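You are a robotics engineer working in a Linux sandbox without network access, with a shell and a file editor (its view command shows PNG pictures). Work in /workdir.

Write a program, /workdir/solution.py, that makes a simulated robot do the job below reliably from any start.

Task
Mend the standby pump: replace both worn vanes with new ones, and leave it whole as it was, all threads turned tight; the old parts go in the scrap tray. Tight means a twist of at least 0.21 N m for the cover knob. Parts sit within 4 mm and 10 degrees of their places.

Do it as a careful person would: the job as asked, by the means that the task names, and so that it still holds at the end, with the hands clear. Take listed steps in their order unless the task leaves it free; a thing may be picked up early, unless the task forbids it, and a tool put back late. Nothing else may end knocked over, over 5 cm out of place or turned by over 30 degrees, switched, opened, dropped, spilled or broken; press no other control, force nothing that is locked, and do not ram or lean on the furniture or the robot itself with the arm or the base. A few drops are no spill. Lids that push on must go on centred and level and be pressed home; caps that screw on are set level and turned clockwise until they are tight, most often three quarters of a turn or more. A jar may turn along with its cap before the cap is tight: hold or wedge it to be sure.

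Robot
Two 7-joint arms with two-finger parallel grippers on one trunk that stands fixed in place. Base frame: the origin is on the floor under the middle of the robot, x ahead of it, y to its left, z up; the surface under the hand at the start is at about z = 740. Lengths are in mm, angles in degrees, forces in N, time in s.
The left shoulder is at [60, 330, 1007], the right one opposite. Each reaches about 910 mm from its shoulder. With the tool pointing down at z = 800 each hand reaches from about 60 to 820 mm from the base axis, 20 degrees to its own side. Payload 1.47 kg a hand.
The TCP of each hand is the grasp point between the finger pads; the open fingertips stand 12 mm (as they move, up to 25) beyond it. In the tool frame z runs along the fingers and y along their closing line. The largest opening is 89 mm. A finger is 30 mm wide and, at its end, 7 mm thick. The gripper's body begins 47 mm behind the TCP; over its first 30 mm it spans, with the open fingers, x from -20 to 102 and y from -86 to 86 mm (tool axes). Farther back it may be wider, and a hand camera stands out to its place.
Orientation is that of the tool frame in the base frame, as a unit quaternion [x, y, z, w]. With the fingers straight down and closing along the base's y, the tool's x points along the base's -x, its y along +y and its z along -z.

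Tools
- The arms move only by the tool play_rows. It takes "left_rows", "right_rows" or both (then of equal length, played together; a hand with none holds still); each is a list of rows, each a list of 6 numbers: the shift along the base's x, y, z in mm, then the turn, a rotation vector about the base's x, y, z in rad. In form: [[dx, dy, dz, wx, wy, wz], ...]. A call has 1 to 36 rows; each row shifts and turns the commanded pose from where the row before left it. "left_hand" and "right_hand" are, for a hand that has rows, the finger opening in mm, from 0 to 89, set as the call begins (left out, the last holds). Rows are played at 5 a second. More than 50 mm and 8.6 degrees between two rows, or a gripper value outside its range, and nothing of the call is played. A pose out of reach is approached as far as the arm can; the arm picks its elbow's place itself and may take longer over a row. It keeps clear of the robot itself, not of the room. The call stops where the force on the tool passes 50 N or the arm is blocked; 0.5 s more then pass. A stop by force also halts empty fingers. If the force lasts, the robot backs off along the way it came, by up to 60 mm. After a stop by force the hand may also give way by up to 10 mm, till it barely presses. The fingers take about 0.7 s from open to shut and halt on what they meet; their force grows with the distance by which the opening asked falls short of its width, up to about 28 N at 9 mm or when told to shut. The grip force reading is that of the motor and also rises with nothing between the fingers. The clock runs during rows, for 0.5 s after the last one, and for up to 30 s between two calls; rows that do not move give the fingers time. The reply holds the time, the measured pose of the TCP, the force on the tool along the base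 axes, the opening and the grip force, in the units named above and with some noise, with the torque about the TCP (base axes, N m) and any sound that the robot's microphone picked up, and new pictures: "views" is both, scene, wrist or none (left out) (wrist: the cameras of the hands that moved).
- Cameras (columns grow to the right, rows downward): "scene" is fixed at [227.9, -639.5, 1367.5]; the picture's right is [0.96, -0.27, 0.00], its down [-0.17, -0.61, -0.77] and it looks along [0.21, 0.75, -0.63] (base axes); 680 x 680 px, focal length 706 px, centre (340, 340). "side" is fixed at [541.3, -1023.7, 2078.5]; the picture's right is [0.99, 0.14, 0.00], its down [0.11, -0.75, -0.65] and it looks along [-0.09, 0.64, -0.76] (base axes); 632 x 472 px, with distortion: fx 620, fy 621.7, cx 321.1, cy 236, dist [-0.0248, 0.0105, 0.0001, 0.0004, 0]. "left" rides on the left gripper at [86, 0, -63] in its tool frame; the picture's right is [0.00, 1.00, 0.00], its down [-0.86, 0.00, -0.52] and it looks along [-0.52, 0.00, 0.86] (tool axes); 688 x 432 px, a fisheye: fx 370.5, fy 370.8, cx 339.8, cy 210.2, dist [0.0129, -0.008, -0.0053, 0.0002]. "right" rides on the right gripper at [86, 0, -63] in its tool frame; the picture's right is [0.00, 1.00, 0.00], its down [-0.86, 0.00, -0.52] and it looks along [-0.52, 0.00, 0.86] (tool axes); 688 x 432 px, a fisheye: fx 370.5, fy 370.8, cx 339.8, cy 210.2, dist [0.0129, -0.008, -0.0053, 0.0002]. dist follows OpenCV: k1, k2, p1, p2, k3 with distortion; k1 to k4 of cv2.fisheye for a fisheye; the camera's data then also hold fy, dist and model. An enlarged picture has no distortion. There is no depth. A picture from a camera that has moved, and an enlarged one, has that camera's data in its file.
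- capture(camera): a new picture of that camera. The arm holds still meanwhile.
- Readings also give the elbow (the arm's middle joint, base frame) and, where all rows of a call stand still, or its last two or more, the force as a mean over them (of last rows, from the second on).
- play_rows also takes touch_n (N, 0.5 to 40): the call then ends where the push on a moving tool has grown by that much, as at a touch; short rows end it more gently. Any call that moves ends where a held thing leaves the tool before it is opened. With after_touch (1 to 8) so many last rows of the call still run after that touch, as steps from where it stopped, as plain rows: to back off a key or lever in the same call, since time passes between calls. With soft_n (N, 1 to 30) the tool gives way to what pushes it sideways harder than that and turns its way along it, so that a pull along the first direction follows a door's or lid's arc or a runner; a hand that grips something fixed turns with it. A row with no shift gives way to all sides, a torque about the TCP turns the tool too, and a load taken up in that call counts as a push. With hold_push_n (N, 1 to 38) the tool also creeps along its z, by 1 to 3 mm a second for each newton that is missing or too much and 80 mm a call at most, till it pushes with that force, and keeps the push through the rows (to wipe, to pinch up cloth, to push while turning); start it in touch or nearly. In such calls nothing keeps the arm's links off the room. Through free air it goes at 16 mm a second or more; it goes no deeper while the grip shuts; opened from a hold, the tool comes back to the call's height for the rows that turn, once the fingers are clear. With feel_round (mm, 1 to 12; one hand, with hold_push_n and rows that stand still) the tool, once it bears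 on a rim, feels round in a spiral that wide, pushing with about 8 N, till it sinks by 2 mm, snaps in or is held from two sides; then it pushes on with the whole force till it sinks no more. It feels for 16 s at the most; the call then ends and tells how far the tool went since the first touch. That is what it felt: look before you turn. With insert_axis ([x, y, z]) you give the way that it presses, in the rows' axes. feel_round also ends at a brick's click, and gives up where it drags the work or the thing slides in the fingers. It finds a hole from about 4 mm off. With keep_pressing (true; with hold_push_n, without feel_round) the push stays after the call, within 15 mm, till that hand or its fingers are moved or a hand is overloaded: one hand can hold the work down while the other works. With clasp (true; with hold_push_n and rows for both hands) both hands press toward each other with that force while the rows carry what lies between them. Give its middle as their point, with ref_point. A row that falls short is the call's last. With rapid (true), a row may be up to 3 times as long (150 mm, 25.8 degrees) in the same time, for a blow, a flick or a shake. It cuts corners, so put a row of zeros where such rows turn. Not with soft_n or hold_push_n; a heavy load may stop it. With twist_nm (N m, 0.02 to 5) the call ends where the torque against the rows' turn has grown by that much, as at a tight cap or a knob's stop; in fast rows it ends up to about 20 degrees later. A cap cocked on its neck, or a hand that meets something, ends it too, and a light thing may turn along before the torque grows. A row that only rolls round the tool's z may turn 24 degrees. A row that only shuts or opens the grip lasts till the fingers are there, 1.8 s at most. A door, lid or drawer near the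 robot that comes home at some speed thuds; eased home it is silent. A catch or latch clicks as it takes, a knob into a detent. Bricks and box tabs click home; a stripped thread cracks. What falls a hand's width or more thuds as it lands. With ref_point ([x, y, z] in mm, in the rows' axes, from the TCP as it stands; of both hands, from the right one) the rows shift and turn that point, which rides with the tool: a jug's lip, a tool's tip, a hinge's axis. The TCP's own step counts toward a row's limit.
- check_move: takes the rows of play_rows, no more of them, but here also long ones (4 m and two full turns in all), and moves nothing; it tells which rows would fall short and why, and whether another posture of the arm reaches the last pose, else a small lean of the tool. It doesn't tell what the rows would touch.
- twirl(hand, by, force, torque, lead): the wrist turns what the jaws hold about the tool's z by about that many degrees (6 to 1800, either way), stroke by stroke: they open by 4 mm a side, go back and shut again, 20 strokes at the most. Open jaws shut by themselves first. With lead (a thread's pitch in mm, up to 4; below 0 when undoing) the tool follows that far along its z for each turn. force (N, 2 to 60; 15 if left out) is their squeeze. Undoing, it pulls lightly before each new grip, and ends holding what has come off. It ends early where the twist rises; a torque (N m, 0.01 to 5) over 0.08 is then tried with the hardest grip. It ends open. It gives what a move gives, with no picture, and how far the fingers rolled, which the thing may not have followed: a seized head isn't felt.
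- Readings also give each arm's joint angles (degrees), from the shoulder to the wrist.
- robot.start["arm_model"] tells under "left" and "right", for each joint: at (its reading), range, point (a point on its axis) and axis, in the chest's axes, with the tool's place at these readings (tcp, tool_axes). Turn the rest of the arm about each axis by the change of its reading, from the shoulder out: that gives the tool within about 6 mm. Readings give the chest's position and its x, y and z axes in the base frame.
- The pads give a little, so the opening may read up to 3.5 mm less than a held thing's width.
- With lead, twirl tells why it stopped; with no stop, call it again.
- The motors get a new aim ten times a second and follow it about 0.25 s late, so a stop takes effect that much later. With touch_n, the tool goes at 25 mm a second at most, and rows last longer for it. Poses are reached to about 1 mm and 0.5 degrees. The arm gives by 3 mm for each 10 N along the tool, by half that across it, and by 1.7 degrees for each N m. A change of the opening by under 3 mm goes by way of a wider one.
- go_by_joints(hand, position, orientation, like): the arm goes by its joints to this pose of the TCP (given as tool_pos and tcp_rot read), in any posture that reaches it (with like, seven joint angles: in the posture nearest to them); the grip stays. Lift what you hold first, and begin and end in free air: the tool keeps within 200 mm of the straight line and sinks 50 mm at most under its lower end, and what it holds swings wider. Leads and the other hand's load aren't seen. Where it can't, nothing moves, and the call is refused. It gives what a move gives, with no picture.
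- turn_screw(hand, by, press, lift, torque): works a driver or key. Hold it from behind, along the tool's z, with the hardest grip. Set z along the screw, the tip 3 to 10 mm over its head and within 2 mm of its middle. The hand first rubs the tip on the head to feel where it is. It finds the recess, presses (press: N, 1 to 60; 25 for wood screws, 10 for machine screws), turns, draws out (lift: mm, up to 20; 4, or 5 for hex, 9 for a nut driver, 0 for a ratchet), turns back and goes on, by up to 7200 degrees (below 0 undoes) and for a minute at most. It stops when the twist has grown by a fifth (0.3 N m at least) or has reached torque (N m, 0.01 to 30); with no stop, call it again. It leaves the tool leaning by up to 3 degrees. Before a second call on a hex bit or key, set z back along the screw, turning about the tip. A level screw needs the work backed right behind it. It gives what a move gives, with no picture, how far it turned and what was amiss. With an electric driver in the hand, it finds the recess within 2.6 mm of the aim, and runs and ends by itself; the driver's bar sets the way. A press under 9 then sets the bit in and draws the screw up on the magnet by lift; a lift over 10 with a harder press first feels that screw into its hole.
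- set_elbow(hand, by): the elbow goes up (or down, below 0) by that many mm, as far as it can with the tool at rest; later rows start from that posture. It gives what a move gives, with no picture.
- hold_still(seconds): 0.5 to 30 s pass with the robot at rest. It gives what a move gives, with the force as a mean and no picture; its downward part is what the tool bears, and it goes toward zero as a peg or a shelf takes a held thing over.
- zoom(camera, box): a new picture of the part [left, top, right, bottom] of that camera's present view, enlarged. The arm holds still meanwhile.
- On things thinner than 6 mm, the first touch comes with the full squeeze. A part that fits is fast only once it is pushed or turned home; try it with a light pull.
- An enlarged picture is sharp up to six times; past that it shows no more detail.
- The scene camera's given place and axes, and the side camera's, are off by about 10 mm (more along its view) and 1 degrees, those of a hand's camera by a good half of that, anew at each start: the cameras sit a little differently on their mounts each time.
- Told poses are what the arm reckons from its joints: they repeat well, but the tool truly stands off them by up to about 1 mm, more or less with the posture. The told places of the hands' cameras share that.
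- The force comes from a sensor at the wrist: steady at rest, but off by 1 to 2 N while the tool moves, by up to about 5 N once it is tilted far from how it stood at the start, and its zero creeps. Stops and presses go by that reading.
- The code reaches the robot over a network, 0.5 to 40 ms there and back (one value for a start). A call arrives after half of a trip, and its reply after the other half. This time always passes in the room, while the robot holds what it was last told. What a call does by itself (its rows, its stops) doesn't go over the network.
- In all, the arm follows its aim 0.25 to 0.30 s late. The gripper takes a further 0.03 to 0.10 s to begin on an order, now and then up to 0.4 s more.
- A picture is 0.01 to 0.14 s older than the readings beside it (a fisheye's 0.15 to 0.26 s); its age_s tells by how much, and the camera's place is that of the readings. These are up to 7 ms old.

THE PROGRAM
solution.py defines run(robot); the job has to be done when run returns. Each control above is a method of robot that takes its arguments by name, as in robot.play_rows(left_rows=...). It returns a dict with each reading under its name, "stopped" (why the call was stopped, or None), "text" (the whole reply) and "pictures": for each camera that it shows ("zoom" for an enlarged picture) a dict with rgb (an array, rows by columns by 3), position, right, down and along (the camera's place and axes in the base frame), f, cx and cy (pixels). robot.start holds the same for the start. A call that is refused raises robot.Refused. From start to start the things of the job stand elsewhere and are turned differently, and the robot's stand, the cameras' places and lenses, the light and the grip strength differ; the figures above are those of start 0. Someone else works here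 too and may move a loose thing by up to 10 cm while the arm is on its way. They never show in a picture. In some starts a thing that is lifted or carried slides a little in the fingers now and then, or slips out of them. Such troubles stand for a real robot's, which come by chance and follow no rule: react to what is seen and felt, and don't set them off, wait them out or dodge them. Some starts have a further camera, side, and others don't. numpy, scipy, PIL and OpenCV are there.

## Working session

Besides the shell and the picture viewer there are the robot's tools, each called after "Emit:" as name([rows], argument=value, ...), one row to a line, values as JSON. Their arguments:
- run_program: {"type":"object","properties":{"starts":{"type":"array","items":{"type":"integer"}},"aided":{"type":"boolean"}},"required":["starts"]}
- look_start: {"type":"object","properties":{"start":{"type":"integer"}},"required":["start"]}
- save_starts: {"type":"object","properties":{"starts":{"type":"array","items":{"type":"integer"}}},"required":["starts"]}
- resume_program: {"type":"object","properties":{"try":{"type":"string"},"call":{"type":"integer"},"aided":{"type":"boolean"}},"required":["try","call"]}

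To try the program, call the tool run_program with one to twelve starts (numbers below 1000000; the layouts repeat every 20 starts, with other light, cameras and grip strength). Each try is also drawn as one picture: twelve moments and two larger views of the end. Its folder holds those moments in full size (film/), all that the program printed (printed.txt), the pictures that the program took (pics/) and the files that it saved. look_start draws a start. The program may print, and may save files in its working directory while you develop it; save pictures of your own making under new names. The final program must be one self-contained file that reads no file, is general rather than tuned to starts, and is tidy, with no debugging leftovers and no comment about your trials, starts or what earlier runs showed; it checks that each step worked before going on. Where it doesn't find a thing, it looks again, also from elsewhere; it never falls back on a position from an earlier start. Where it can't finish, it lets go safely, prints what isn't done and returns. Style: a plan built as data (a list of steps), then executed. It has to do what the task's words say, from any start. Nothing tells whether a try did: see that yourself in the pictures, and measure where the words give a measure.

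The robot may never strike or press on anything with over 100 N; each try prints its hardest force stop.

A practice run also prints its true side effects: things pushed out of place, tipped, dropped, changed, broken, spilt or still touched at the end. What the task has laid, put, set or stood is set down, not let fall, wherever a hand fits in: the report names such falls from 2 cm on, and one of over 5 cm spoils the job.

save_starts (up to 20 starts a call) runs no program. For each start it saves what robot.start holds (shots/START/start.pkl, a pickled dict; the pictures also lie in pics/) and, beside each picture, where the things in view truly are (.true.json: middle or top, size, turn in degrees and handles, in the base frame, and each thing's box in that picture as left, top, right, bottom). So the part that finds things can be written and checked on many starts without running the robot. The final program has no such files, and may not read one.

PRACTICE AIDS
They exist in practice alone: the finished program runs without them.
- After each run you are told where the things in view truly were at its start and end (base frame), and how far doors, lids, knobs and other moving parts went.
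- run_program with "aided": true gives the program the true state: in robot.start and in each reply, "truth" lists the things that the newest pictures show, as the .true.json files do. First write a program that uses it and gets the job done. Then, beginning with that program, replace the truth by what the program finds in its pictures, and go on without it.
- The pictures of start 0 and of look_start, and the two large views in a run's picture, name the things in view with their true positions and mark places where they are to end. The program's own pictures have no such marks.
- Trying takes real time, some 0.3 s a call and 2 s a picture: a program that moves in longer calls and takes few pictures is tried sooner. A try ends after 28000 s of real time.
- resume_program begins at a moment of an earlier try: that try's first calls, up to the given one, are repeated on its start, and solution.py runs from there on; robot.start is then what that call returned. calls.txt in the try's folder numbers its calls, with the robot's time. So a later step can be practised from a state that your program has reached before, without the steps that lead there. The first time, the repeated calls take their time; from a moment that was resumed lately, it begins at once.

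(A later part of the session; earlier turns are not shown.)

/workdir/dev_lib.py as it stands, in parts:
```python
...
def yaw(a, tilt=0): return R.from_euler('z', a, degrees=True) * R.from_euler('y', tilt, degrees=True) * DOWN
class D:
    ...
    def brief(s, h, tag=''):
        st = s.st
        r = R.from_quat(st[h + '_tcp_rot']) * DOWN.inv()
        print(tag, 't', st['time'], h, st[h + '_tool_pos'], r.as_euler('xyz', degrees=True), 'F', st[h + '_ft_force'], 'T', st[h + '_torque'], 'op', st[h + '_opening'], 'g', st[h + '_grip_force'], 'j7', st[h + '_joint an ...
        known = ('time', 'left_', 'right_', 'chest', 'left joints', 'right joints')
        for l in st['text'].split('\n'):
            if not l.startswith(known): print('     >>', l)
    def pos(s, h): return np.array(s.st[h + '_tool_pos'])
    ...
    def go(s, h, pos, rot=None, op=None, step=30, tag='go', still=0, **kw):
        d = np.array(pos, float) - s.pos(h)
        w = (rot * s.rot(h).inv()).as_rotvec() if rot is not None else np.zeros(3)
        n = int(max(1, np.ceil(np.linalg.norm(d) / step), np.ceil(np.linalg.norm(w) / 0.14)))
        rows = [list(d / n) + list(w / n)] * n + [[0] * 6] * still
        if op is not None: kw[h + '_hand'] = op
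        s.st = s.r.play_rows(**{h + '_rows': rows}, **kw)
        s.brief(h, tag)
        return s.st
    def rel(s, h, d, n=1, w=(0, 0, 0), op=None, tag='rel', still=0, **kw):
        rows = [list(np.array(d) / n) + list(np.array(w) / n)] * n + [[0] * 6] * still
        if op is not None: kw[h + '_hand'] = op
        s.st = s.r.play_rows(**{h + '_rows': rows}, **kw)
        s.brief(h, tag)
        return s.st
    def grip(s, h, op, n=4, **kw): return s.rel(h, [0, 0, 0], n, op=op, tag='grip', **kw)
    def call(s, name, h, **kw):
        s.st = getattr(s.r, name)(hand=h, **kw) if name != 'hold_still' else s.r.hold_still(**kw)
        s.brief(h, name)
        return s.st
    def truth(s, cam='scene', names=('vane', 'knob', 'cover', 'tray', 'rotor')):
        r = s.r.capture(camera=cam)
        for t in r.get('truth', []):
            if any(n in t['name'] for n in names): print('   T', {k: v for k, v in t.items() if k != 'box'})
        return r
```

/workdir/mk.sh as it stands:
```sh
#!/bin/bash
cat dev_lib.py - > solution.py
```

```bash
cd /workdir; grep -E "^(hold|go|grip)" runs/003_start0/printed.txt | cut -c1-170 | head -30; ls runs/003_start0/pics
```

```text
go t 1.8 right [379.4, -300.5, 1100.2] [ 0.11 -0.    0.11] F [0.3, 0.1, 0.0] T [-0.02, 0.04, -0.01] op 88.8 g 0.0 j7 -155.4  
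go t 4.3 left [320.3, 179.2, 800.8] [0. 0. 0.] F [0.6, 0.0, -0.2] T [-0.01, 0.08, 0.0] op 88.8 g 0.0 j7 -146.1  
grip t 5.6 left [320.3, 179.5, 801.0] [0.   0.   0.11] F [0.3, 0.2, -0.2] T [-0.04, 0.04, 0.0] op 88.8 g 0.0 j7 -146.2  
hold_still t 12.4 left [320.4, 179.8, 752.1] [0.   0.   0.11] F [0.9, -0.3, 0.2] T [0.03, 0.13, 0.01] op 88.8 g 0.0 j7 -149.3  
go t 13.1 left [320.0, 180.0, 775.1] [-0.   -0.11  0.11] F [0.8, 0.0, 0.0] T [-0.01, 0.11, 0.0] op 88.8 g 0.1 j7 -147.2  
grip t 14.6 left [320.0, 180.0, 774.9] [ 0.   -0.11 -0.34] F [0.8, -0.1, 0.2] T [0.01, 0.12, 0.0] op 60.0 g 0.1 j7 -147.6  
hold_still t 17.9 left [320.2, 179.8, 761.1] [ 0.   -0.11 -0.34] F [0.8, 0.2, 0.1] T [-0.05, 0.13, 0.0] op 60.0 g 0.1 j7 -148.6  
go t 18.6 left [319.6, 180.2, 775.2] [-0.   -0.11  0.23] F [0.8, -0.1, 0.0] T [0.01, 0.11, 0.01] op 60.0 g 0.0 j7 -147.0  
grip t 20.1 left [319.6, 180.2, 775.2] [-0.   -0.11  0.23] F [0.4, 0.3, 0.1] T [-0.04, 0.05, 0.01] op 40.0 g 0.0 j7 -147.0  
hold_still t 23.1 left [320.0, 179.8, 764.0] [-0.   -0.11  0.23] F [0.7, -0.3, 0.0] T [0.02, 0.1, 0.0] op 40.0 g 0.0 j7 -147.8  
go t 23.8 left [319.6, 181.0, 775.2] [-0.    0.23 -0.23] F [0.5, -0.3, -0.1] T [0.02, 0.08, 0.01] op 40.0 g 0.0 j7 -148.0  
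grip t 25.3 left [319.2, 180.9, 775.1] [-0.    0.34 -0.23] F [0.4, -0.4, -0.1] T [0.06, 0.06, 0.01] op 30.1 g 0.1 j7 -147.9  
hold_still t 28.2 left [319.5, 180.2, 764.9] [-0.    0.34 -0.23] F [0.3, -0.2, 0.0] T [0.01, 0.06, 0.0] op 30.1 g 0.1 j7 -148.6  
go t 28.9 left [320.3, 180.2, 775.1] [-0.12 -0.23  0.34] F [0.1, -0.5, 0.0] T [0.07, 0.03, 0.0] op 30.1 g 0.1 j7 -147.0  
grip t 30.5 left [320.3, 180.2, 775.0] [-0.12 -0.23  0.34] F [0.3, -0.4, 0.2] T [0.05, 0.04, 0.01] op 20.0 g 0.0 j7 -147.0  
hold_still t 33.3 left [320.1, 180.2, 765.1] [-0.12 -0.23  0.34] F [0.0, -0.3, 0.3] T [0.04, 0.03, 0.01] op 20.0 g 0.0 j7 -147.7  
go t 34.1 left [320.3, 180.3, 774.8] [-0.    0.34 -0.23] F [0.4, -0.2, -0.1] T [0.02, 0.07, 0.0] op 20.0 g 0.0 j7 -148.0  
grip t 35.6 left [320.5, 180.2, 774.9] [-0.    0.23 -0.23] F [0.4, -0.1, -0.1] T [0.0, 0.07, 0.0] op 9.9 g 0.2 j7 -148.0  
hold_still t 38.4 left [319.9, 180.0, 765.2] [-0.    0.23 -0.23] F [0.5, -0.5, 0.3] T [0.04, 0.09, 0.0] op 9.9 g 0.0 j7 -148.6  
go t 39.1 left [320.5, 179.6, 774.8] [-0.12 -0.34  0.34] F [0.4, -0.8, 0.2] T [0.11, 0.05, 0.0] op 9.9 g 0.1 j7 -147.1  
grip t 40.6 left [320.4, 179.8, 774.8] [-0.12 -0.23  0.34] F [0.3, -0.3, -0.1] T [0.04, 0.05, 0.01] op 0.0 g 22.3 j7 -147.1  
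hold_still t 43.6 left [320.5, 179.9, 764.4] [-0.12 -0.23  0.34] F [0.8, 0.2, 0.4] T [-0.05, 0.11, 0.01] op 0.0 g 22.7 j7 -147.8  
go t 44.4 left [319.0, 180.5, 775.2] [-0.    0.23 -0.23] F [0.4, -0.2, -0.4] T [0.02, 0.06, 0.0] op 0.0 g 22.3 j7 -147.9  
go t 45.9 left [320.8, 179.7, 920.0] [ 0.   -0.34 -0.23] F [0.7, -0.1, 0.0] T [0.01, 0.11, 0.0] op 46.1 g 0.0 j7 -145.3  
go t 48.8 left [420.6, 92.0, 919.4] [ 0.49  0.32 90.08] F [0.5, -0.2, 0.2] T [0.01, 0.08, -0.01] op 46.1 g 0.1 j7 -57.3  
go t 52.0 left [419.4, 91.6, 852.5] [-0.08  0.08 90.32] F [0.2, -0.1, -0.1] T [0.0, 0.02, 0.01] op 46.1 g 0.0 j7 -56.0  
grip t 53.5 left [419.9, 91.7, 852.4] [-0.24 -0.4  90.16] F [3.6, -0.9, 0.2] T [-0.01, 0.17, -0.03] op 31.2 g 27.5 j7 -55.4  
grip t 55.0 left [419.0, 92.0, 852.4] [-0.24 -0.4  90.16] F [1.1, 0.1, 0.1] T [-0.02, 0.16, 0.01] op 41.9 g 0.1 j7 -55.4  
000_left.json
000_left.png
000_right.json
000_right.png
000_scene.json
000_scene.png
000_side.json
000_side.png
042_left.json
042_left.png
042_scene.json
042_scene.png
043_left.json
043_left.png
043_scene.json
043_scene.png
047_scene.json
047_scene.png
048_zoom.json
048_zoom.png
```

View /workdir/runs/003_start0/film.png

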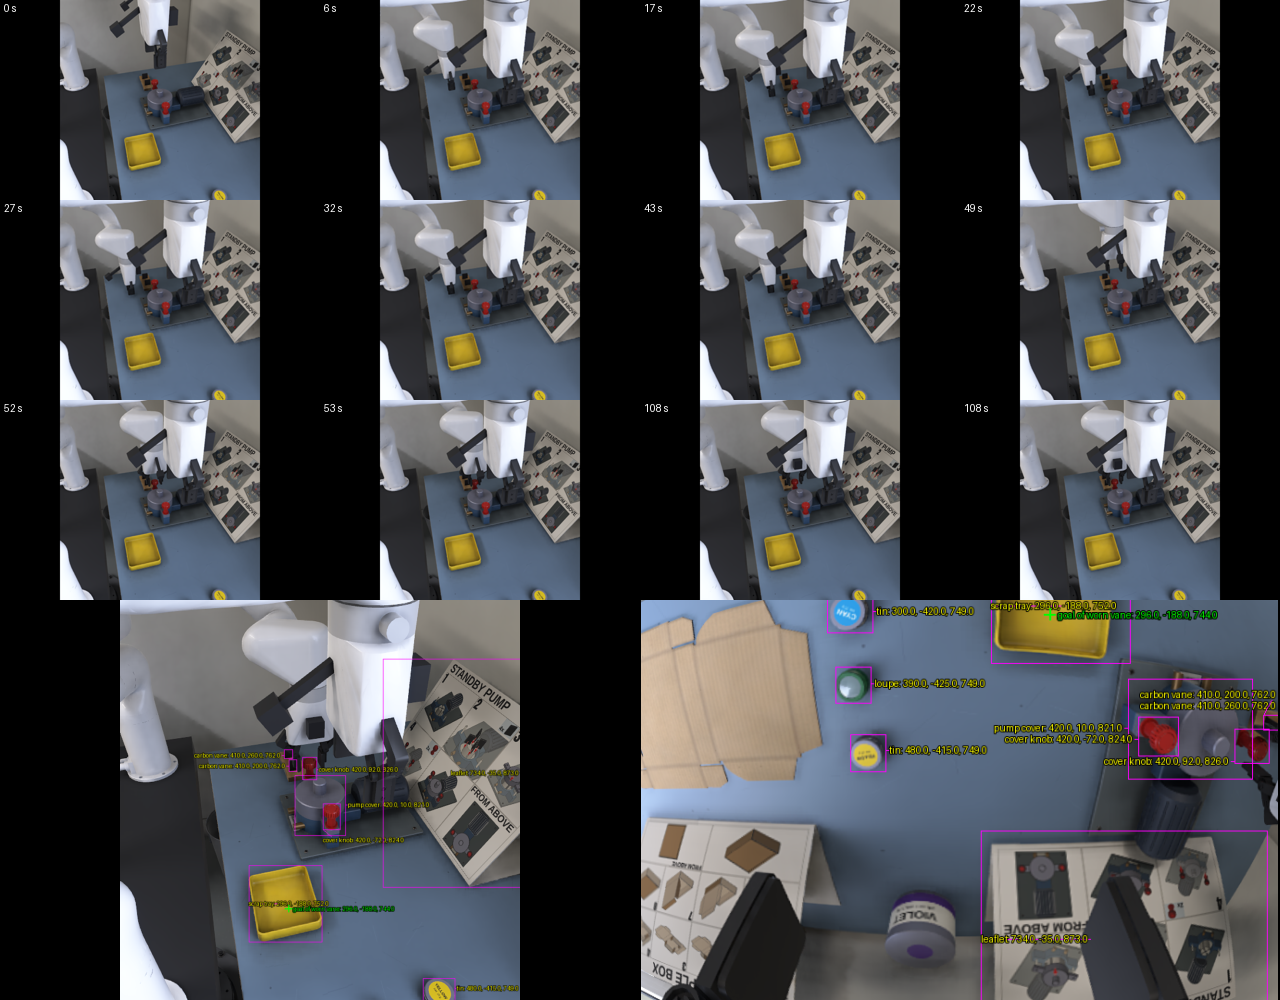

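```bash
cd /workdir; tail -5 runs/003_start0/calls.txt; ./mk.sh <<'E'
def run(robot):
    d = D(robot); h = 'left'
    d.brief(h)
    for i in range(6):
        r = d.call('twirl', h, by=-720, lead=-1.25)
        d.truth(names=('knob',))
        if r['left_opening'] < 35: break
    d.rel(h, [0, 0, 40], 10, touch_n=5)
    d.truth(names=('knob',))
    robot.zoom(camera='scene', box=[260, 200, 400, 340])
    robot.capture(camera='left')
E
```

```text
34 53.5 s play_rows
35 55.0 s play_rows
36 108.2 s twirl
37 108.2 s capture
38 108.2 s zoom
```

Emit:
resume_program(try="runs/003_start0", call=36, aided=true)

```text
start 0: the program ran to its end; ended at 230 s after 8 calls; force stops 0; side effects: pump knob0 is still touched; picture: runs/004_start0/film.png
truly, at the start (base frame, mm): pump cover middle [420.0, 10.0, 821.0], turned -90.0 degrees; carbon vane middle [410.0, 260.0, 762.0], turned 0.0 degrees; carbon vane middle [410.0, 200.0, 762.0], turned 0.0 degrees; cover knob middle [420.0, 92.0, 824.0], turned -90.0 degrees; cover knob middle [420.0, -72.0, 824.0], turned -90.0 degrees; scrap tray top [296.0, -188.0, 744.0], turned -91.0 degrees; scrap tray middle [296.0, -188.0, 752.0], turned -91.0 degrees; leaflet middle [734.0, -35.0, 873.0], turned -90.0 degrees; loupe middle [390.0, -425.0, 749.0], turned -90.0 degrees; tin middle [300.0, -420.0, 749.0], turned -115.0 degrees
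truly, at the end (base frame, mm): pump cover middle [420.0, 10.0, 821.0], turned -90.0 degrees; carbon vane middle [410.0, 260.0, 762.0], turned 0.0 degrees; carbon vane middle [410.0, 200.0, 762.0], turned 0.0 degrees; cover knob middle [420.0, 92.0, 876.0], turned -90.0 degrees; cover knob middle [420.0, -72.0, 824.0], turned -90.0 degrees; scrap tray top [296.0, -188.0, 744.0], turned -91.0 degrees; leaflet middle [734.0, -35.0, 873.0], turned -90.0 degrees; scrap tray middle [296.0, -188.0, 752.0], turned -91.0 degrees; loupe middle [390.0, -425.0, 749.0], turned -90.0 degrees; tin middle [300.0, -420.0, 749.0], turned -115.0 degrees; tin middle [480.0, -415.0, 749.0], turned -81.0 degrees
 t 108.2 left [420.5, 91.4, 855.6] [ -0.89   0.41 -89.68] F [0.5, 0.0, 0.3] T [-0.02, 0.09, 0.0] op 46.1 g 0.1 j7 124.1  
     >> fingers rolled: -720.0
     >> strokes: 5
twirl t 168.7 left [420.1, 91.6, 858.0] [ -0.16  -0.49 -89.51] F [0.8, -0.4, -0.5] T [0.05, 0.14, 0.01] op 46.7 g 0.0 j7 123.8  
     >> fingers rolled: -720.0
     >> strokes: 5
   T {'name': 'cover knob', 'centre': [420.0, 92.0, 829.0], 'size': [32.0, 31.0, 44.0], 'yaw': -90.0, 'tilt': 0, 'foot_top_z': [807.0, 851.0], 'handles': [[420.0, 92.0, 845.0]]}
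   T {'name': 'cover knob', 'centre': [420.0, -72.0, 824.0], 'size': [32.0, 31.0, 44.0], 'yaw': -90.0, 'tilt': 0, 'foot_top_z': [802.0, 846.0], 'handles': [[420.0, -72.0, 840.0]]}
twirl t 227.0 left [420.0, 92.4, 865.3] [  0.32  -0.32 -89.84] F [1.1, -0.2, -1.0] T [0.02, 0.18, -0.01] op 31.2 g 28.3 j7 123.6 STOP it has come off its thread and is still held
     >> fingers rolled: -720.0
     >> strokes: 5
     >> stopped: it has come off its thread and is still held
   T {'name': 'cover knob', 'centre': [420.0, 92.0, 836.0], 'size': [32.0, 31.0, 44.0], 'yaw': -90.0, 'tilt': 0, 'foot_top_z': [814.0, 858.0], 'handles': [[420.0, 92.0, 852.0]]}
   T {'name': 'cover knob', 'centre': [420.0, -72.0, 824.0], 'size': [32.0, 31.0, 44.0], 'yaw': -90.0, 'tilt': 0, 'foot_top_z': [802.0, 846.0], 'handles': [[420.0, -72.0, 840.0]]}
rel t 229.5 left [420.0, 92.3, 905.3] [  0.32  -0.32 -89.84] F [0.6, -0.1, -0.3] T [0.01, 0.1, 0.0] op 31.2 g 27.7 j7 122.7  
   T {'name': 'cover knob', 'centre': [420.0, 92.0, 876.0], 'size': [32.0, 31.0, 44.0], 'yaw': -90.0, 'tilt': 0, 'foot_top_z': [854.0, 898.0], 'handles': [[420.0, 92.0, 892.0]]}
   T {'name': 'cover knob', 'centre': [420.0, -72.0, 824.0], 'size': [32.0, 31.0, 44.0], 'yaw': -90.0, 'tilt': 0, 'foot_top_z': [802.0, 846.0], 'handles': [[420.0, -72.0, 840.0]]}
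```

```bash
cd /workdir; cat runs/004_start0/calls.txt | tail -8; cat > util.py <<'E'
import numpy as np, cv2, json, pickle
from PIL import Image
def load(path):
    p = json.load(open(path.replace('.png', '.json'))); p['rgb'] = np.array(Image.open(path).convert('RGB')); return p
def project(p, X):
    A = np.array([p['right'], p['down'], p['along']])
    c = (np.asarray(X, float) - p['position']) @ A.T
    x, y = c[..., 0] / c[..., 2], c[..., 1] / c[..., 2]
    r = np.hypot(x, y) + 1e-12
    k = p.get('dist')
    if p.get('model') == 'fisheye':
        t = np.arctan2(r * np.abs(c[..., 2]), c[..., 2]); s = t * (1 + k[0] * t**2 + k[1] * t**4 + k[2] * t**6 + k[3] * t**8) / r
    elif k: s = 1 + k[0] * r**2 + k[1] * r**4
    else: s = 1
    return np.stack([p['f'] * x * s + p['cx'], p.get('fy', p['f']) * y * s + p['cy']], -1)
def ortho(p, z, x0, x1, y0, y1, res):
    xs = np.arange(x1, x0, -res); ys = np.arange(y1, y0, -res)
    X = np.stack(np.broadcast_arrays(xs[:, None], ys[None, :], z), -1)
    uv = project(p, X).astype(np.float32)
    return cv2.remap(p['rgb'], uv[..., 0], uv[..., 1], cv2.INTER_LINEAR)
E
python3 -c "
from util import *
out=[]
for s,c in ((1,'scene'),(12,'left')):
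    p=load(f'shots/{s}/pics/000_{c}.png'); ox,oy=(0,0) if s==1 else (50,100)
    im=ortho(p,740.,150+ox,850+ox,-450+oy,500+oy,1.)
    for x in range(200,850,100): cv2.line(im,(0,850-x),(950,850-x),(255,255,255),1); cv2.putText(im,str(x),(0,848-x),0,.5,(255,255,0))
    for y in range(-400,500,100): cv2.line(im,(500-y,0),(500-y,700),(255,255,255),1); cv2.putText(im,str(y),(502-y,15),0,.5,(255,255,0))
    out.append(im)
Image.fromarray(np.hstack(out)).save('v/o.png')"
```

```text
37 168.7 s twirl
38 168.7 s capture
39 227.0 s twirl
40 227.0 s capture
41 229.5 s play_rows
42 229.5 s capture
43 229.5 s zoom
44 229.6 s capture
```

View /workdir/v/o.png

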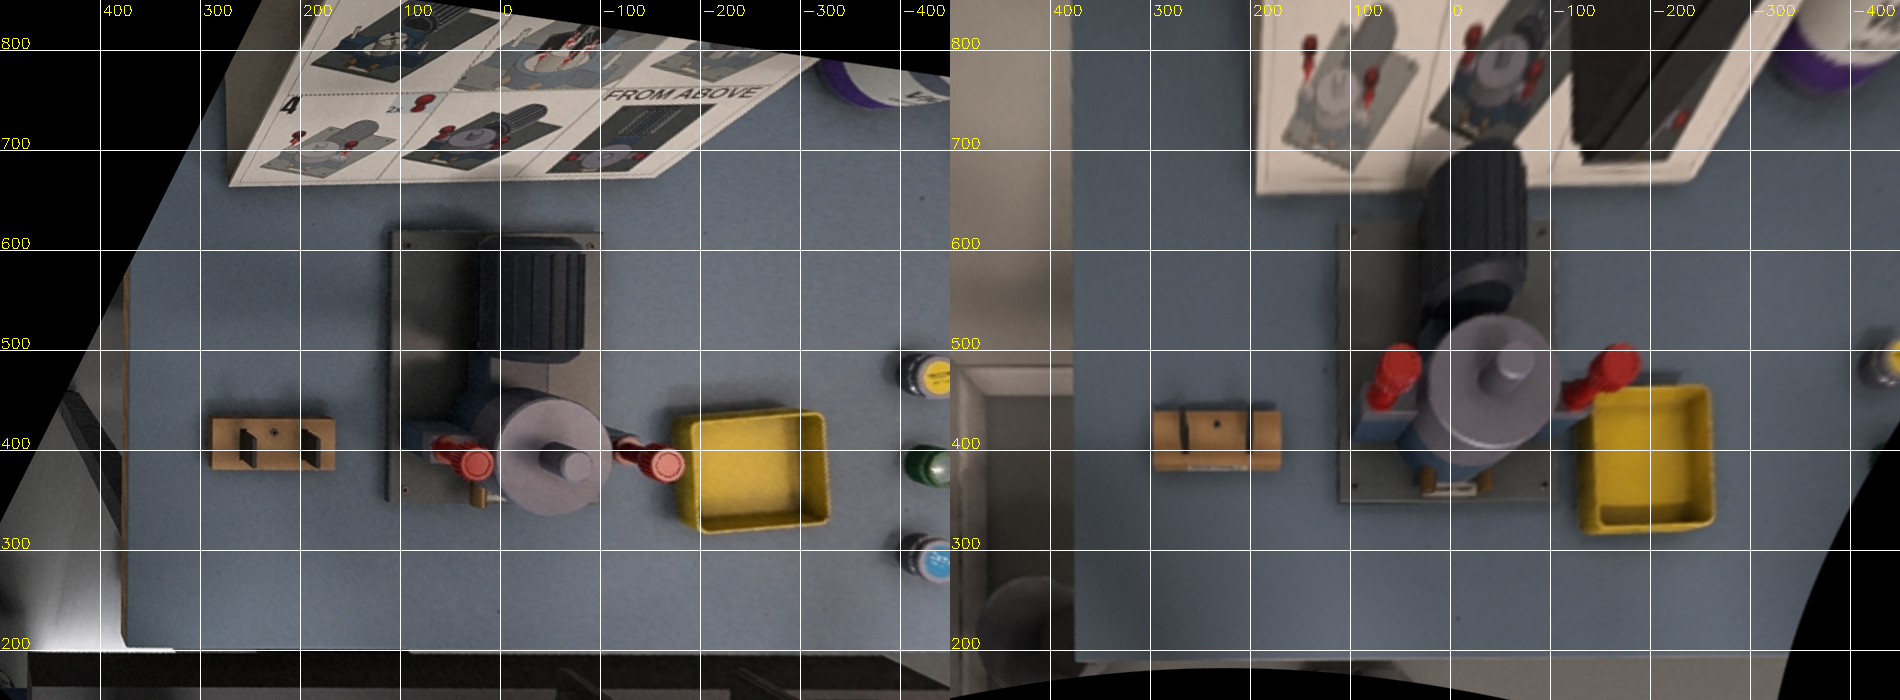

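```bash
cd /workdir; ./mk.sh <<'E'
def run(robot):
    d = D(robot); h = 'left'
    d.go(h, [420, 92, 930], yaw(0))
    d.go(h, [300, 160, 930], yaw(0))
    d.go(h, [300, 160, 800], yaw(0))
    d.rel(h, [0, 0, -20], 10, touch_n=3)
    d.grip(h, 55)
    d.go(h, [300, 160, 930], yaw(0))
    d.go(h, [420, -72, 930], yaw(90), op=46)
    d.go(h, [420, -72, 852], yaw(90), step=10, touch_n=5)
    d.grip(h, 0)
    d.grip(h, 42)
    for i in range(5):
        r = d.call('twirl', h, by=-1440 if i == 0 else -180, lead=-1.25)
        d.truth(names=('knob',))
        if r['left_opening'] < 35: break
    d.rel(h, [0, 0, 60], 10, touch_n=5)
    d.go(h, [420, -72, 930], yaw(0))
    d.go(h, [300, 260, 930], yaw(0))
    d.go(h, [300, 260, 800], yaw(0))
    d.rel(h, [0, 0, -20], 10, touch_n=3)
    d.grip(h, 55)
    d.go(h, [300, 260, 930], yaw(0))
    d.go(h, [420, 10, 930], yaw(0), op=50, views='wrist')
    robot.zoom(camera='scene', box=[280, 280, 400, 400])
    d.go(h, [420, 10, 856], yaw(0), step=10, touch_n=5)
    d.grip(h, 0)
    d.rel(h, [0, 0, 50], 20, touch_n=15, still=2)
    d.truth()
    d.go(h, [420, 10, 930], yaw(0), still=2)
    d.go(h, [530, 240, 930], yaw(0))
    d.go(h, [530, 240, 820], yaw(0))
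    d.rel(h, [0, 0, -24], 12, touch_n=5)
    d.grip(h, 50)
    d.go(h, [530, 240, 930], yaw(0))
    d.go(h, [470, 10, 900], yaw(0), op=89, views='wrist')
    robot.zoom(camera='left', box=[190, 0, 490, 200])
    d.go(h, [420, 200, 1000], yaw(0))
    robot.zoom(camera='scene', box=[280, 300, 400, 420])
    d.truth()
E
```

```text
(no output)
```

Emit:
resume_program(try="runs/004_start0", call=41, aided=true)

```text
start 0: the program ran to its end; ended at 289 s after 36 calls; force stops 1, the hardest at 50 N; side effects: none; picture: runs/005_start0/film.png
truly, at the start (base frame, mm): pump cover middle [420.0, 10.0, 821.0], turned -90.0 degrees; carbon vane middle [410.0, 260.0, 762.0], turned 0.0 degrees; carbon vane middle [410.0, 200.0, 762.0], turned 0.0 degrees; cover knob middle [420.0, 92.0, 824.0], turned -90.0 degrees; cover knob middle [420.0, -72.0, 824.0], turned -90.0 degrees; scrap tray top [296.0, -188.0, 744.0], turned -91.0 degrees; scrap tray middle [296.0, -188.0, 752.0], turned -91.0 degrees; leaflet middle [734.0, -35.0, 873.0], turned -90.0 degrees; loupe middle [390.0, -425.0, 749.0], turned -90.0 degrees; tin middle [300.0, -420.0, 749.0], turned -115.0 degrees
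truly, at the end (base frame, mm): pump cover middle [419.0, 10.0, 821.0], turned -90.0 degrees; carbon vane middle [410.0, 260.0, 762.0], turned 0.0 degrees; carbon vane middle [410.0, 200.0, 762.0], turned 0.0 degrees; cover knob middle [301.0, 160.0, 762.0], turned 0.0 degrees; cover knob middle [420.0, -72.0, 824.0], turned -89.0 degrees; scrap tray top [296.0, -188.0, 744.0], turned -91.0 degrees; loupe middle [390.0, -425.0, 749.0], turned -90.0 degrees; tin middle [300.0, -420.0, 749.0], turned -115.0 degrees; scrap tray middle [296.0, -188.0, 752.0], turned -91.0 degrees; tin middle [480.0, -415.0, 749.0], turned -81.0 degrees; leaflet middle [734.0, -35.0, 873.0], turned -90.0 degrees
the readings are from after the stop); the commanded pose is now the measured one
     >> stops so far: 1, the hardest at 50 N
     >> stopped in row 4 (left hand): the force on the tool passed its limit at 50 N (the readings are from after the stop); the commanded pose is now the measured one
go t 276.6 left [529.3, 237.2, 927.1] [-0.12  0.57 -0.57] F [1.0, -0.7, -0.1] T [0.09, 0.16, 0.0] op 0.0 g 20.0 j7 146.7  
     >> stops so far: 1, the hardest at 50 N
go t 277.9 left [529.9, 240.6, 820.5] [ 0.34 -0.    0.34] F [0.5, -0.7, -0.5] T [0.1, 0.09, 0.0] op 0.0 g 19.9 j7 144.7  
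     >> stops so far: 1, the hardest at 50 N
rel t 280.8 left [530.3, 240.1, 796.3] [ 0.34 -0.12  0.34] F [1.1, -0.3, 0.1] T [0.05, 0.17, 0.0] op 0.0 g 19.7 j7 144.3  
     >> stops so far: 1, the hardest at 50 N
grip t 282.5 left [530.2, 240.3, 796.1] [ 0.34 -0.12  0.34] F [0.6, -0.4, 0.0] T [0.07, 0.1, 0.0] op 49.9 g 0.1 j7 144.3  
     >> stops so far: 1, the hardest at 50 N
go t 284.0 left [530.3, 239.5, 930.3] [-0.11 -0.23 -0.11] F [0.7, -0.1, -0.3] T [0.02, 0.12, 0.0] op 49.9 g 0.1 j7 146.6  
     >> stops so far: 1, the hardest at 50 N
go t 286.3 left [469.7, 10.0, 899.7] [ 0.23  0.23 -0.11] F [1.7, -0.1, -0.2] T [0.01, 0.26, 0.0] op 88.8 g 0.1 j7 174.6  
     >> stops so far: 1, the hardest at 50 N
go t 288.5 left [420.5, 201.2, 999.7] [-0.34 -0.11 -0.11] F [1.2, -0.3, -0.4] T [0.05, 0.18, 0.0] op 88.8 g 0.0 j7 151.6  
     >> stops so far: 1, the hardest at 50 N
   T {'name': 'pump cover', 'centre': [419.0, 10.0, 821.0], 'size': [192.0, 106.0, 62.0], 'yaw': -90.0, 'tilt': 0, 'foot_top_z': [790.0, 852.0]}
   T {'name': 'carbon vane', 'centre': [410.0, 260.0, 762.0], 'size': [29.0, 5.0, 44.0], 'yaw': 0.0, 'tilt': 0, 'foot_top_z': [740.0, 784.0]}
   T {'name': 'carbon vane', 'centre': [410.0, 200.0, 762.0], 'size': [29.0, 5.0, 44.0], 'yaw': 0.0, 'tilt': 0, 'foot_top_z': [740.0, 784.0]}
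   T {'name': 'cover knob', 'centre': [301.0, 160.0, 762.0], 'size': [32.0, 31.0, 44.0], 'yaw': 0.0, 'tilt': 0, 'foot_top_z': [740.0, 784.0], 'handles': [[301.0, 160.0, 778.0]]}
   T {'name': 'cover knob', 'centre': [420.0, -72.0, 824.0], 'size': [32.0, 31.0, 44.0], 'yaw': -89.0, 'tilt': 0, 'foot_top_z': [802.0, 846.0], 'handles': [[420.0, -72.0, 840.0]]}
   T {'name': 'scrap tray', 'top': [296.0, -188.0, 744.0], 'size': [120.0, 100.0], 'yaw': -91.0}
   T {'name': 'scrap tray', 'centre': [296.0, -188.0, 752.0], 'size': [130.0, 110.0, 25.0], 'yaw': -91.0, 'tilt': 0, 'foot_top_z': [740.0, 765.0]}
```

```bash
cd /workdir; grep -v "stops so far" runs/005_start0/printed.txt | grep -v "^   T" | cut -c1-260 | head -48; cat runs/005_start0/calls.txt | head -16
```

```text
go t 234.3 left [420.7, 92.5, 931.8] [-0.   -0.11  0.11] F [0.6, -0.5, -0.5] T [0.07, 0.1, 0.0] op 31.2 g 27.9 j7 167.4  
go t 235.8 left [299.4, 160.3, 929.1] [ 0.   -0.11 -0.11] F [1.3, -0.4, -0.7] T [0.06, 0.22, 0.0] op 31.2 g 27.9 j7 163.4  
go t 237.3 left [300.0, 159.3, 799.8] [ 0.    0.   -0.11] F [1.1, -0.6, -0.2] T [0.08, 0.16, 0.0] op 31.2 g 27.7 j7 161.8  
rel t 239.0 left [300.5, 159.4, 791.5] [ 0.    0.   -0.11] F [1.2, -0.3, -0.1] T [0.06, 0.16, 0.0] op 31.2 g 28.3 j7 161.6 STOP stopped in row 6 (left hand): the force on the tool changed by as much as was asked; the commanded pose now lies on the row's line, 
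     >> stopped in row 6 (left hand): the force on the tool changed by as much as was asked; the commanded pose now lies on the row's line, as far along as the tool got
grip t 240.7 left [300.5, 159.4, 791.5] [ 0.    0.   -0.11] F [1.0, -0.5, -0.5] T [0.07, 0.16, 0.0] op 54.7 g 0.0 j7 161.6  
go t 242.2 left [299.4, 160.4, 929.7] [0.   0.23 0.  ] F [0.8, -0.1, -0.2] T [0.01, 0.13, -0.01] op 54.7 g 0.1 j7 163.6  
go t 243.4 left [319.5, 122.1, 930.6] [-0.11  0.01 14.48] F [0.7, 0.0, -0.4] T [-0.02, 0.12, 0.0] op 46.1 g 0.0 j7 175.4  
     >> left hand out of reach, approached as far as the arm can: row 3 (row 3: the arm would meet the robot's body; short by 22.0 mm and 7.0 degrees)
go t 244.1 left [319.5, 122.3, 930.6] [-0.21  0.14 14.48] F [0.8, -0.2, -0.5] T [0.03, 0.13, -0.01] op 46.1 g 0.2 j7 175.3  
     >> left hand out of reach, approached as far as the arm can: row 1 (row 1: the arm would meet the robot's body; short by 10.0 mm and 3.0 degrees)
grip t 245.8 left [319.5, 122.3, 930.6] [-0.21  0.14 14.48] F [0.7, -0.3, -0.5] T [0.04, 0.12, -0.01] op 0.0 g 22.8 j7 175.3  
grip t 247.5 left [319.5, 122.3, 930.6] [-0.21  0.14 14.48] F [0.7, -0.6, -0.6] T [0.08, 0.12, -0.01] op 42.4 g 0.1 j7 175.3  
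twirl t 249.8 left [319.5, 122.3, 930.6] [-0.21  0.14 14.48] F [0.8, -0.5, -0.5] T [0.07, 0.13, -0.01] op 0.0 g 20.2 j7 175.3 STOP the jaws are shut, and hold nothing
     >> fingers rolled: 0.0
     >> strokes: 0
     >> stopped: the jaws are shut, and hold nothing
rel t 252.8 left [318.7, 122.2, 990.4] [-0.21  0.14 14.48] F [0.5, -0.5, -0.2] T [0.06, 0.09, 0.0] op 0.0 g 20.2 j7 175.1  
go t 253.9 left [343.6, 76.0, 975.1] [ 0.14  0.22 11.14] F [0.6, 0.0, -0.4] T [-0.01, 0.12, 0.0] op 0.0 g 20.5 j7 175.4  
     >> left hand out of reach, approached as far as the arm can: row 3 (row 3: the arm would meet the robot's body; short by 28.0 mm and 2.0 degrees)
go t 255.8 left [299.4, 259.6, 930.5] [-0.23 -0.11  0.23] F [0.5, -0.6, -0.4] T [0.1, 0.1, 0.0] op 0.0 g 20.4 j7 139.4  
go t 258.1 left [300.2, 260.1, 800.4] [ 0.11  0.11 -0.34] F [0.7, -0.3, -0.3] T [0.05, 0.11, 0.0] op 0.0 g 20.3 j7 163.6  
rel t 260.6 left [300.2, 260.1, 780.3] [ 0.11  0.   -0.34] F [0.7, -0.2, -0.4] T [0.03, 0.11, 0.0] op 0.0 g 20.7 j7 169.5  
grip t 262.3 left [300.2, 260.3, 780.3] [ 0.11  0.   -0.34] F [0.8, -0.3, -0.4] T [0.04, 0.13, 0.0] op 54.7 g 0.1 j7 169.5  
go t 263.8 left [299.9, 260.2, 929.0] [ 0.11 -0.    0.11] F [0.4, 0.0, -0.3] T [0.01, 0.1, -0.01] op 54.7 g 0.0 j7 166.4  
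go t 266.3 left [420.9, 9.6, 930.3] [ 0.34 -0.    0.11] F [0.6, -0.1, 0.0] T [0.01, 0.1, -0.01] op 49.9 g 0.0 j7 175.6  
go t 269.8 left [420.1, 11.1, 856.1] [-0.34  0.23 -0.  ] F [0.7, -0.6, 0.1] T [0.09, 0.12, -0.01] op 49.9 g 0.0 j7 174.1  
grip t 271.5 left [420.3, 9.7, 856.3] [-0.46  0.11 -0.12] F [1.3, -2.8, -0.2] T [0.04, 0.15, -0.01] op 28.0 g 27.4 j7 174.1  
rel t 273.0 left [420.0, 9.7, 856.3] [-0.46  0.23 -0.  ] F [-0.4, -2.5, -0.2] T [0.15, 0.17, -0.06] op 28.0 g 27.5 j7 174.2 STOP stopped in row 5 (left hand): the force on the tool changed by as much as was asked; the commanded pose now lies on the row's line,
     >> stopped in row 5 (left hand): the force on the tool changed by as much as was asked; the commanded pose now lies on the row's line, as far along as the tool got
go t 274.3 left [412.1, 10.2, 877.2] [ 2.63  2.07 -0.53] F [-6.6, 1.5, 13.2] T [0.28, 0.27, 0.05] op 0.0 g 19.6 j7 175.6 STOP stopped in row 4 (left hand): the force on the tool passed its limit at 50 N (the readings are from after the stop); the commanded pos
     >> stopped in row 4 (left hand): the force on the tool passed its limit at 50 N (the readings are from after the stop); the commanded pose is now the measured one
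go t 276.6 left [529.3, 237.2, 927.1] [-0.12  0.57 -0.57] F [1.0, -0.7, -0.1] T [0.09, 0.16, 0.0] op 0.0 g 20.0 j7 146.7  
go t 277.9 left [529.9, 240.6, 820.5] [ 0.34 -0.    0.34] F [0.5, -0.7, -0.5] T [0.1, 0.09, 0.0] op 0.0 g 19.9 j7 144.7  
rel t 280.8 left [530.3, 240.1, 796.3] [ 0.34 -0.12  0.34] F [1.1, -0.3, 0.1] T [0.05, 0.17, 0.0] op 0.0 g 19.7 j7 144.3  
grip t 282.5 left [530.2, 240.3, 796.1] [ 0.34 -0.12  0.34] F [0.6, -0.4, 0.0] T [0.07, 0.1, 0.0] op 49.9 g 0.1 j7 144.3  
go t 284.0 left [530.3, 239.5, 930.3] [-0.11 -0.23 -0.11] F [0.7, -0.1, -0.3] T [0.02, 0.12, 0.0] op 49.9 g 0.1 j7 146.6  
go t 286.3 left [469.7, 10.0, 899.7] [ 0.23  0.23 -0.11] F [1.7, -0.1, -0.2] T [0.01, 0.26, 0.0] op 88.8 g 0.1 j7 174.6  
go t 288.5 left [420.5, 201.2, 999.7] [-0.34 -0.11 -0.11] F [1.2, -0.3, -0.4] T [0.05, 0.18, 0.0] op 88.8 g 0.0 j7 151.6  
1 1.8 s play_rows
2 4.3 s play_rows
3 5.6 s play_rows
4 11.3 s play_rows
5 12.4 s hold_still
6 13.1 s play_rows
7 14.6 s play_rows
8 16.8 s play_rows
9 17.9 s hold_still
10 18.6 s play_rows
11 20.1 s play_rows
12 22.1 s play_rows
13 23.1 s hold_still
14 23.8 s play_rows
15 25.3 s play_rows
16 27.2 s play_rows
```

```bash
cd /workdir; python3 - <<'E'
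s=open('dev_lib.py').read()
s=s.replace("""        n = int(max(1, np.ceil(np.linalg.norm(d) / step), np.ceil(np.linalg.norm(w) / 0.14)))
""","""        sg = 1 if h == 'left' else -1
        j7 = s.st[h + '_joint angles'][6] + sg * np.degrees(w[2])
        if abs(w[2]) > 0.3 and abs(j7) > 165 and abs(j7 - np.sign(j7) * 360) < abs(j7) + 60 and not (h == 'left' and j7 < 0 and j7 > -190):
            s.rel(h, [0, 0, 0], 24, w=(0, 0, -np.sign(w[2]) * np.pi), tag='unwind')
            return s.go(h, pos, rot, op, step, tag, still, **kw)
        n = int(max(1, np.ceil(np.linalg.norm(d) / step), np.ceil(np.linalg.norm(w) / 0.14)))
""")
s=s.replace("""        s.brief(h, tag)
        return s.st
    def rel""","""        s.brief(h, tag)
        assert 'out of reach' not in s.st['text'] and 'passed its limit' not in s.st['text']
        return s.st
    def rel""")
s=s.replace("if not l.startswith(known): print('     >>', l)","if not l.startswith(known + ('stopped',)): print('     >>', l)")
s=s.replace("'STOP' if st['stopped'] else '', st['stopped'] or '')","'STOP' if st['stopped'] else '', (st['stopped'] or '')[:90])")
open('dev_lib.py','w').write(s)
E
./mk.sh <<'E'
def run(robot):
    d = D(robot); h = 'left'
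    d.go(h, [420, 92, 930], yaw(180))
    d.go(h, [420, 92, 930], yaw(90))
    d.go(h, [300, 160, 930], yaw(0))
    d.go(h, [300, 160, 800], yaw(0))
    d.rel(h, [0, 0, -20], 10, touch_n=3)
    d.grip(h, 55)
    d.go(h, [300, 160, 930], yaw(0))
    d.go(h, [420, -72, 930], yaw(90), op=46)
    d.go(h, [420, -72, 852], yaw(90), step=10, touch_n=5)
    d.grip(h, 0)
    d.grip(h, 42)
    for i in range(5):
        r = d.call('twirl', h, by=-1440 if i == 0 else -180, lead=-1.25)
        d.truth(names=('knob',))
        if r['left_opening'] < 35: break
    d.rel(h, [0, 0, 60], 10, touch_n=5)
    d.go(h, [420, -72, 930], yaw(180))
    d.go(h, [420, -72, 930], yaw(90))
    d.go(h, [300, 260, 930], yaw(0))
    d.go(h, [300, 260, 800], yaw(0))
    d.rel(h, [0, 0, -20], 10, touch_n=3)
    d.grip(h, 55)
    d.go(h, [300, 260, 930], yaw(0))
    d.go(h, [420, 10, 930], yaw(0), op=50, views='wrist')
    robot.zoom(camera='scene', box=[280, 280, 400, 400])
    d.go(h, [420, 10, 856], yaw(0), step=10, touch_n=5)
    d.grip(h, 0)
    r = d.rel(h, [0, 0, 50], 20, touch_n=15, still=2)
    assert not r['stopped']
    d.truth(names=('cover',))
    d.go(h, [420, 10, 930], yaw(0), still=2)
    d.go(h, [530, 240, 930], yaw(0))
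    d.go(h, [530, 240, 820], yaw(0))
    d.rel(h, [0, 0, -24], 12, touch_n=5)
    d.grip(h, 50)
    d.go(h, [530, 240, 930], yaw(0))
    d.go(h, [470, 10, 900], yaw(0), op=89, views='wrist')
    robot.zoom(camera='left', box=[190, 0, 490, 200])
    d.go(h, [420, 200, 1000], yaw(0))
    robot.zoom(camera='scene', box=[280, 300, 400, 420])
    d.truth()
E
```

```text
(no output)
```

Emit:
resume_program(try="runs/004_start0", call=41, aided=true)

```text
start 0: the program crashed; ended at 445 s after 34 calls; force stops 0; side effects: pump cover is still touched; picture: runs/006_start0/film.png
truly, at the start (base frame, mm): pump cover middle [420.0, 10.0, 821.0], turned -90.0 degrees; carbon vane middle [410.0, 260.0, 762.0], turned 0.0 degrees; carbon vane middle [410.0, 200.0, 762.0], turned 0.0 degrees; cover knob middle [420.0, 92.0, 824.0], turned -90.0 degrees; cover knob middle [420.0, -72.0, 824.0], turned -90.0 degrees; scrap tray top [296.0, -188.0, 744.0], turned -91.0 degrees; scrap tray middle [296.0, -188.0, 752.0], turned -91.0 degrees; leaflet middle [734.0, -35.0, 873.0], turned -90.0 degrees; loupe middle [390.0, -425.0, 749.0], turned -90.0 degrees; tin middle [300.0, -420.0, 749.0], turned -115.0 degrees
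truly, at the end (base frame, mm): pump cover middle [420.0, 11.0, 826.0], turned -90.0 degrees; carbon vane middle [410.0, 260.0, 762.0], turned 0.0 degrees; carbon vane middle [410.0, 200.0, 762.0], turned 0.0 degrees; cover knob middle [300.0, 159.0, 762.0], turned 0.0 degrees; cover knob middle [420.0, -72.0, 830.0], turned 133.0 degrees; scrap tray top [296.0, -188.0, 744.0], turned -91.0 degrees; scrap tray middle [296.0, -188.0, 752.0], turned -91.0 degrees; leaflet middle [734.0, -35.0, 873.0], turned -90.0 degrees; loupe middle [390.0, -425.0, 749.0], turned -90.0 degrees; tin middle [300.0, -420.0, 749.0], turned -115.0 degrees; tin middle [480.0, -415.0, 749.0], turned -81.0 degrees
845.0]]}
twirl t 418.1 left [421.0, -72.2, 858.8] [  3.01  -1.43 132.27] F [0.4, 0.0, -0.5] T [-0.01, 0.08, 0.0] op 46.4 g 0.1 j7 3.0  
     >> fingers rolled: -180.0
     >> strokes: 3
   T {'name': 'cover knob', 'centre': [300.0, 159.0, 762.0], 'size': [32.0, 31.0, 44.0], 'yaw': 0.0, 'tilt': 0, 'foot_top_z': [740.0, 784.0], 'handles': [[300.0, 159.0, 778.0]]}
   T {'name': 'cover knob', 'centre': [420.0, -72.0, 830.0], 'size': [32.0, 31.0, 44.0], 'yaw': 133.0, 'tilt': 0, 'foot_top_z': [808.0, 852.0], 'handles': [[420.0, -72.0, 845.0]]}
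rel t 421.0 left [421.1, -72.4, 919.1] [  3.01  -1.43 132.27] F [0.4, 0.2, -0.4] T [-0.03, 0.07, 0.0] op 46.4 g 0.0 j7 2.2  
go t 422.7 left [420.6, -71.5, 929.9] [   0.23    0.11 -179.66] F [0.7, -0.3, -0.6] T [0.04, 0.14, 0.0] op 46.4 g 0.0 j7 51.2  
go t 425.6 left [418.7, -71.4, 930.2] [-0.32 -0.   89.84] F [0.6, -0.1, -0.4] T [0.03, 0.11, 0.01] op 46.4 g 0.1 j7 -36.6  
go t 428.5 left [299.8, 259.0, 929.1] [-0.23 -0.11 -0.11] F [1.0, -0.5, -0.3] T [0.07, 0.14, 0.0] op 46.4 g 0.1 j7 -160.5  
go t 430.1 left [299.8, 260.5, 800.4] [ 0.57 -0.11 -0.  ] F [0.9, -0.3, -0.4] T [0.06, 0.15, 0.0] op 46.4 g 0.0 j7 -159.1  
rel t 432.6 left [300.1, 260.5, 780.4] [ 0.57 -0.23  0.11] F [0.8, 0.6, -0.4] T [-0.09, 0.13, 0.01] op 46.1 g 0.1 j7 -159.0  
grip t 434.1 left [300.1, 260.5, 780.4] [ 0.57 -0.23  0.11] F [0.6, 0.5, -0.5] T [-0.07, 0.1, 0.01] op 55.2 g 0.0 j7 -159.0  
go t 435.6 left [299.5, 259.9, 930.3] [-0.    0.11 -0.34] F [0.7, -0.5, -0.3] T [0.08, 0.11, -0.01] op 55.2 g 0.2 j7 -160.4  
go t 438.1 left [421.0, 9.1, 930.3] [-0.11  0.34  0.11] F [1.3, -0.3, -0.5] T [0.01, 0.2, 0.0] op 50.4 g 0.0 j7 -137.8  
go t 441.6 left [420.0, 10.8, 855.5] [-0.34  0.23  0.11] F [0.6, 0.1, -0.5] T [-0.01, 0.09, 0.0] op 50.4 g 0.1 j7 -136.8  
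grip t 443.3 left [419.3, 10.8, 855.7] [-0.11 -0.34  0.11] F [0.3, -1.8, -0.6] T [0.0, 0.12, 0.08] op 28.0 g 27.8 j7 -136.2  
rel t 445.2 left [419.4, 10.5, 860.2] [-0.   -0.11  0.23] F [1.1, -1.1, -5.1] T [-0.06, 0.13, -0.01] op 28.0 g 28.4 j7 -136.2 STOP stopped in row 7 (left hand): the force on the tool changed by as much as was asked; the c
Traceback (most recent call last):
  File "solution.py", line 79, in run
    assert not r['stopped']
           ^^^^^^^^^^^^^^^^
AssertionError
```

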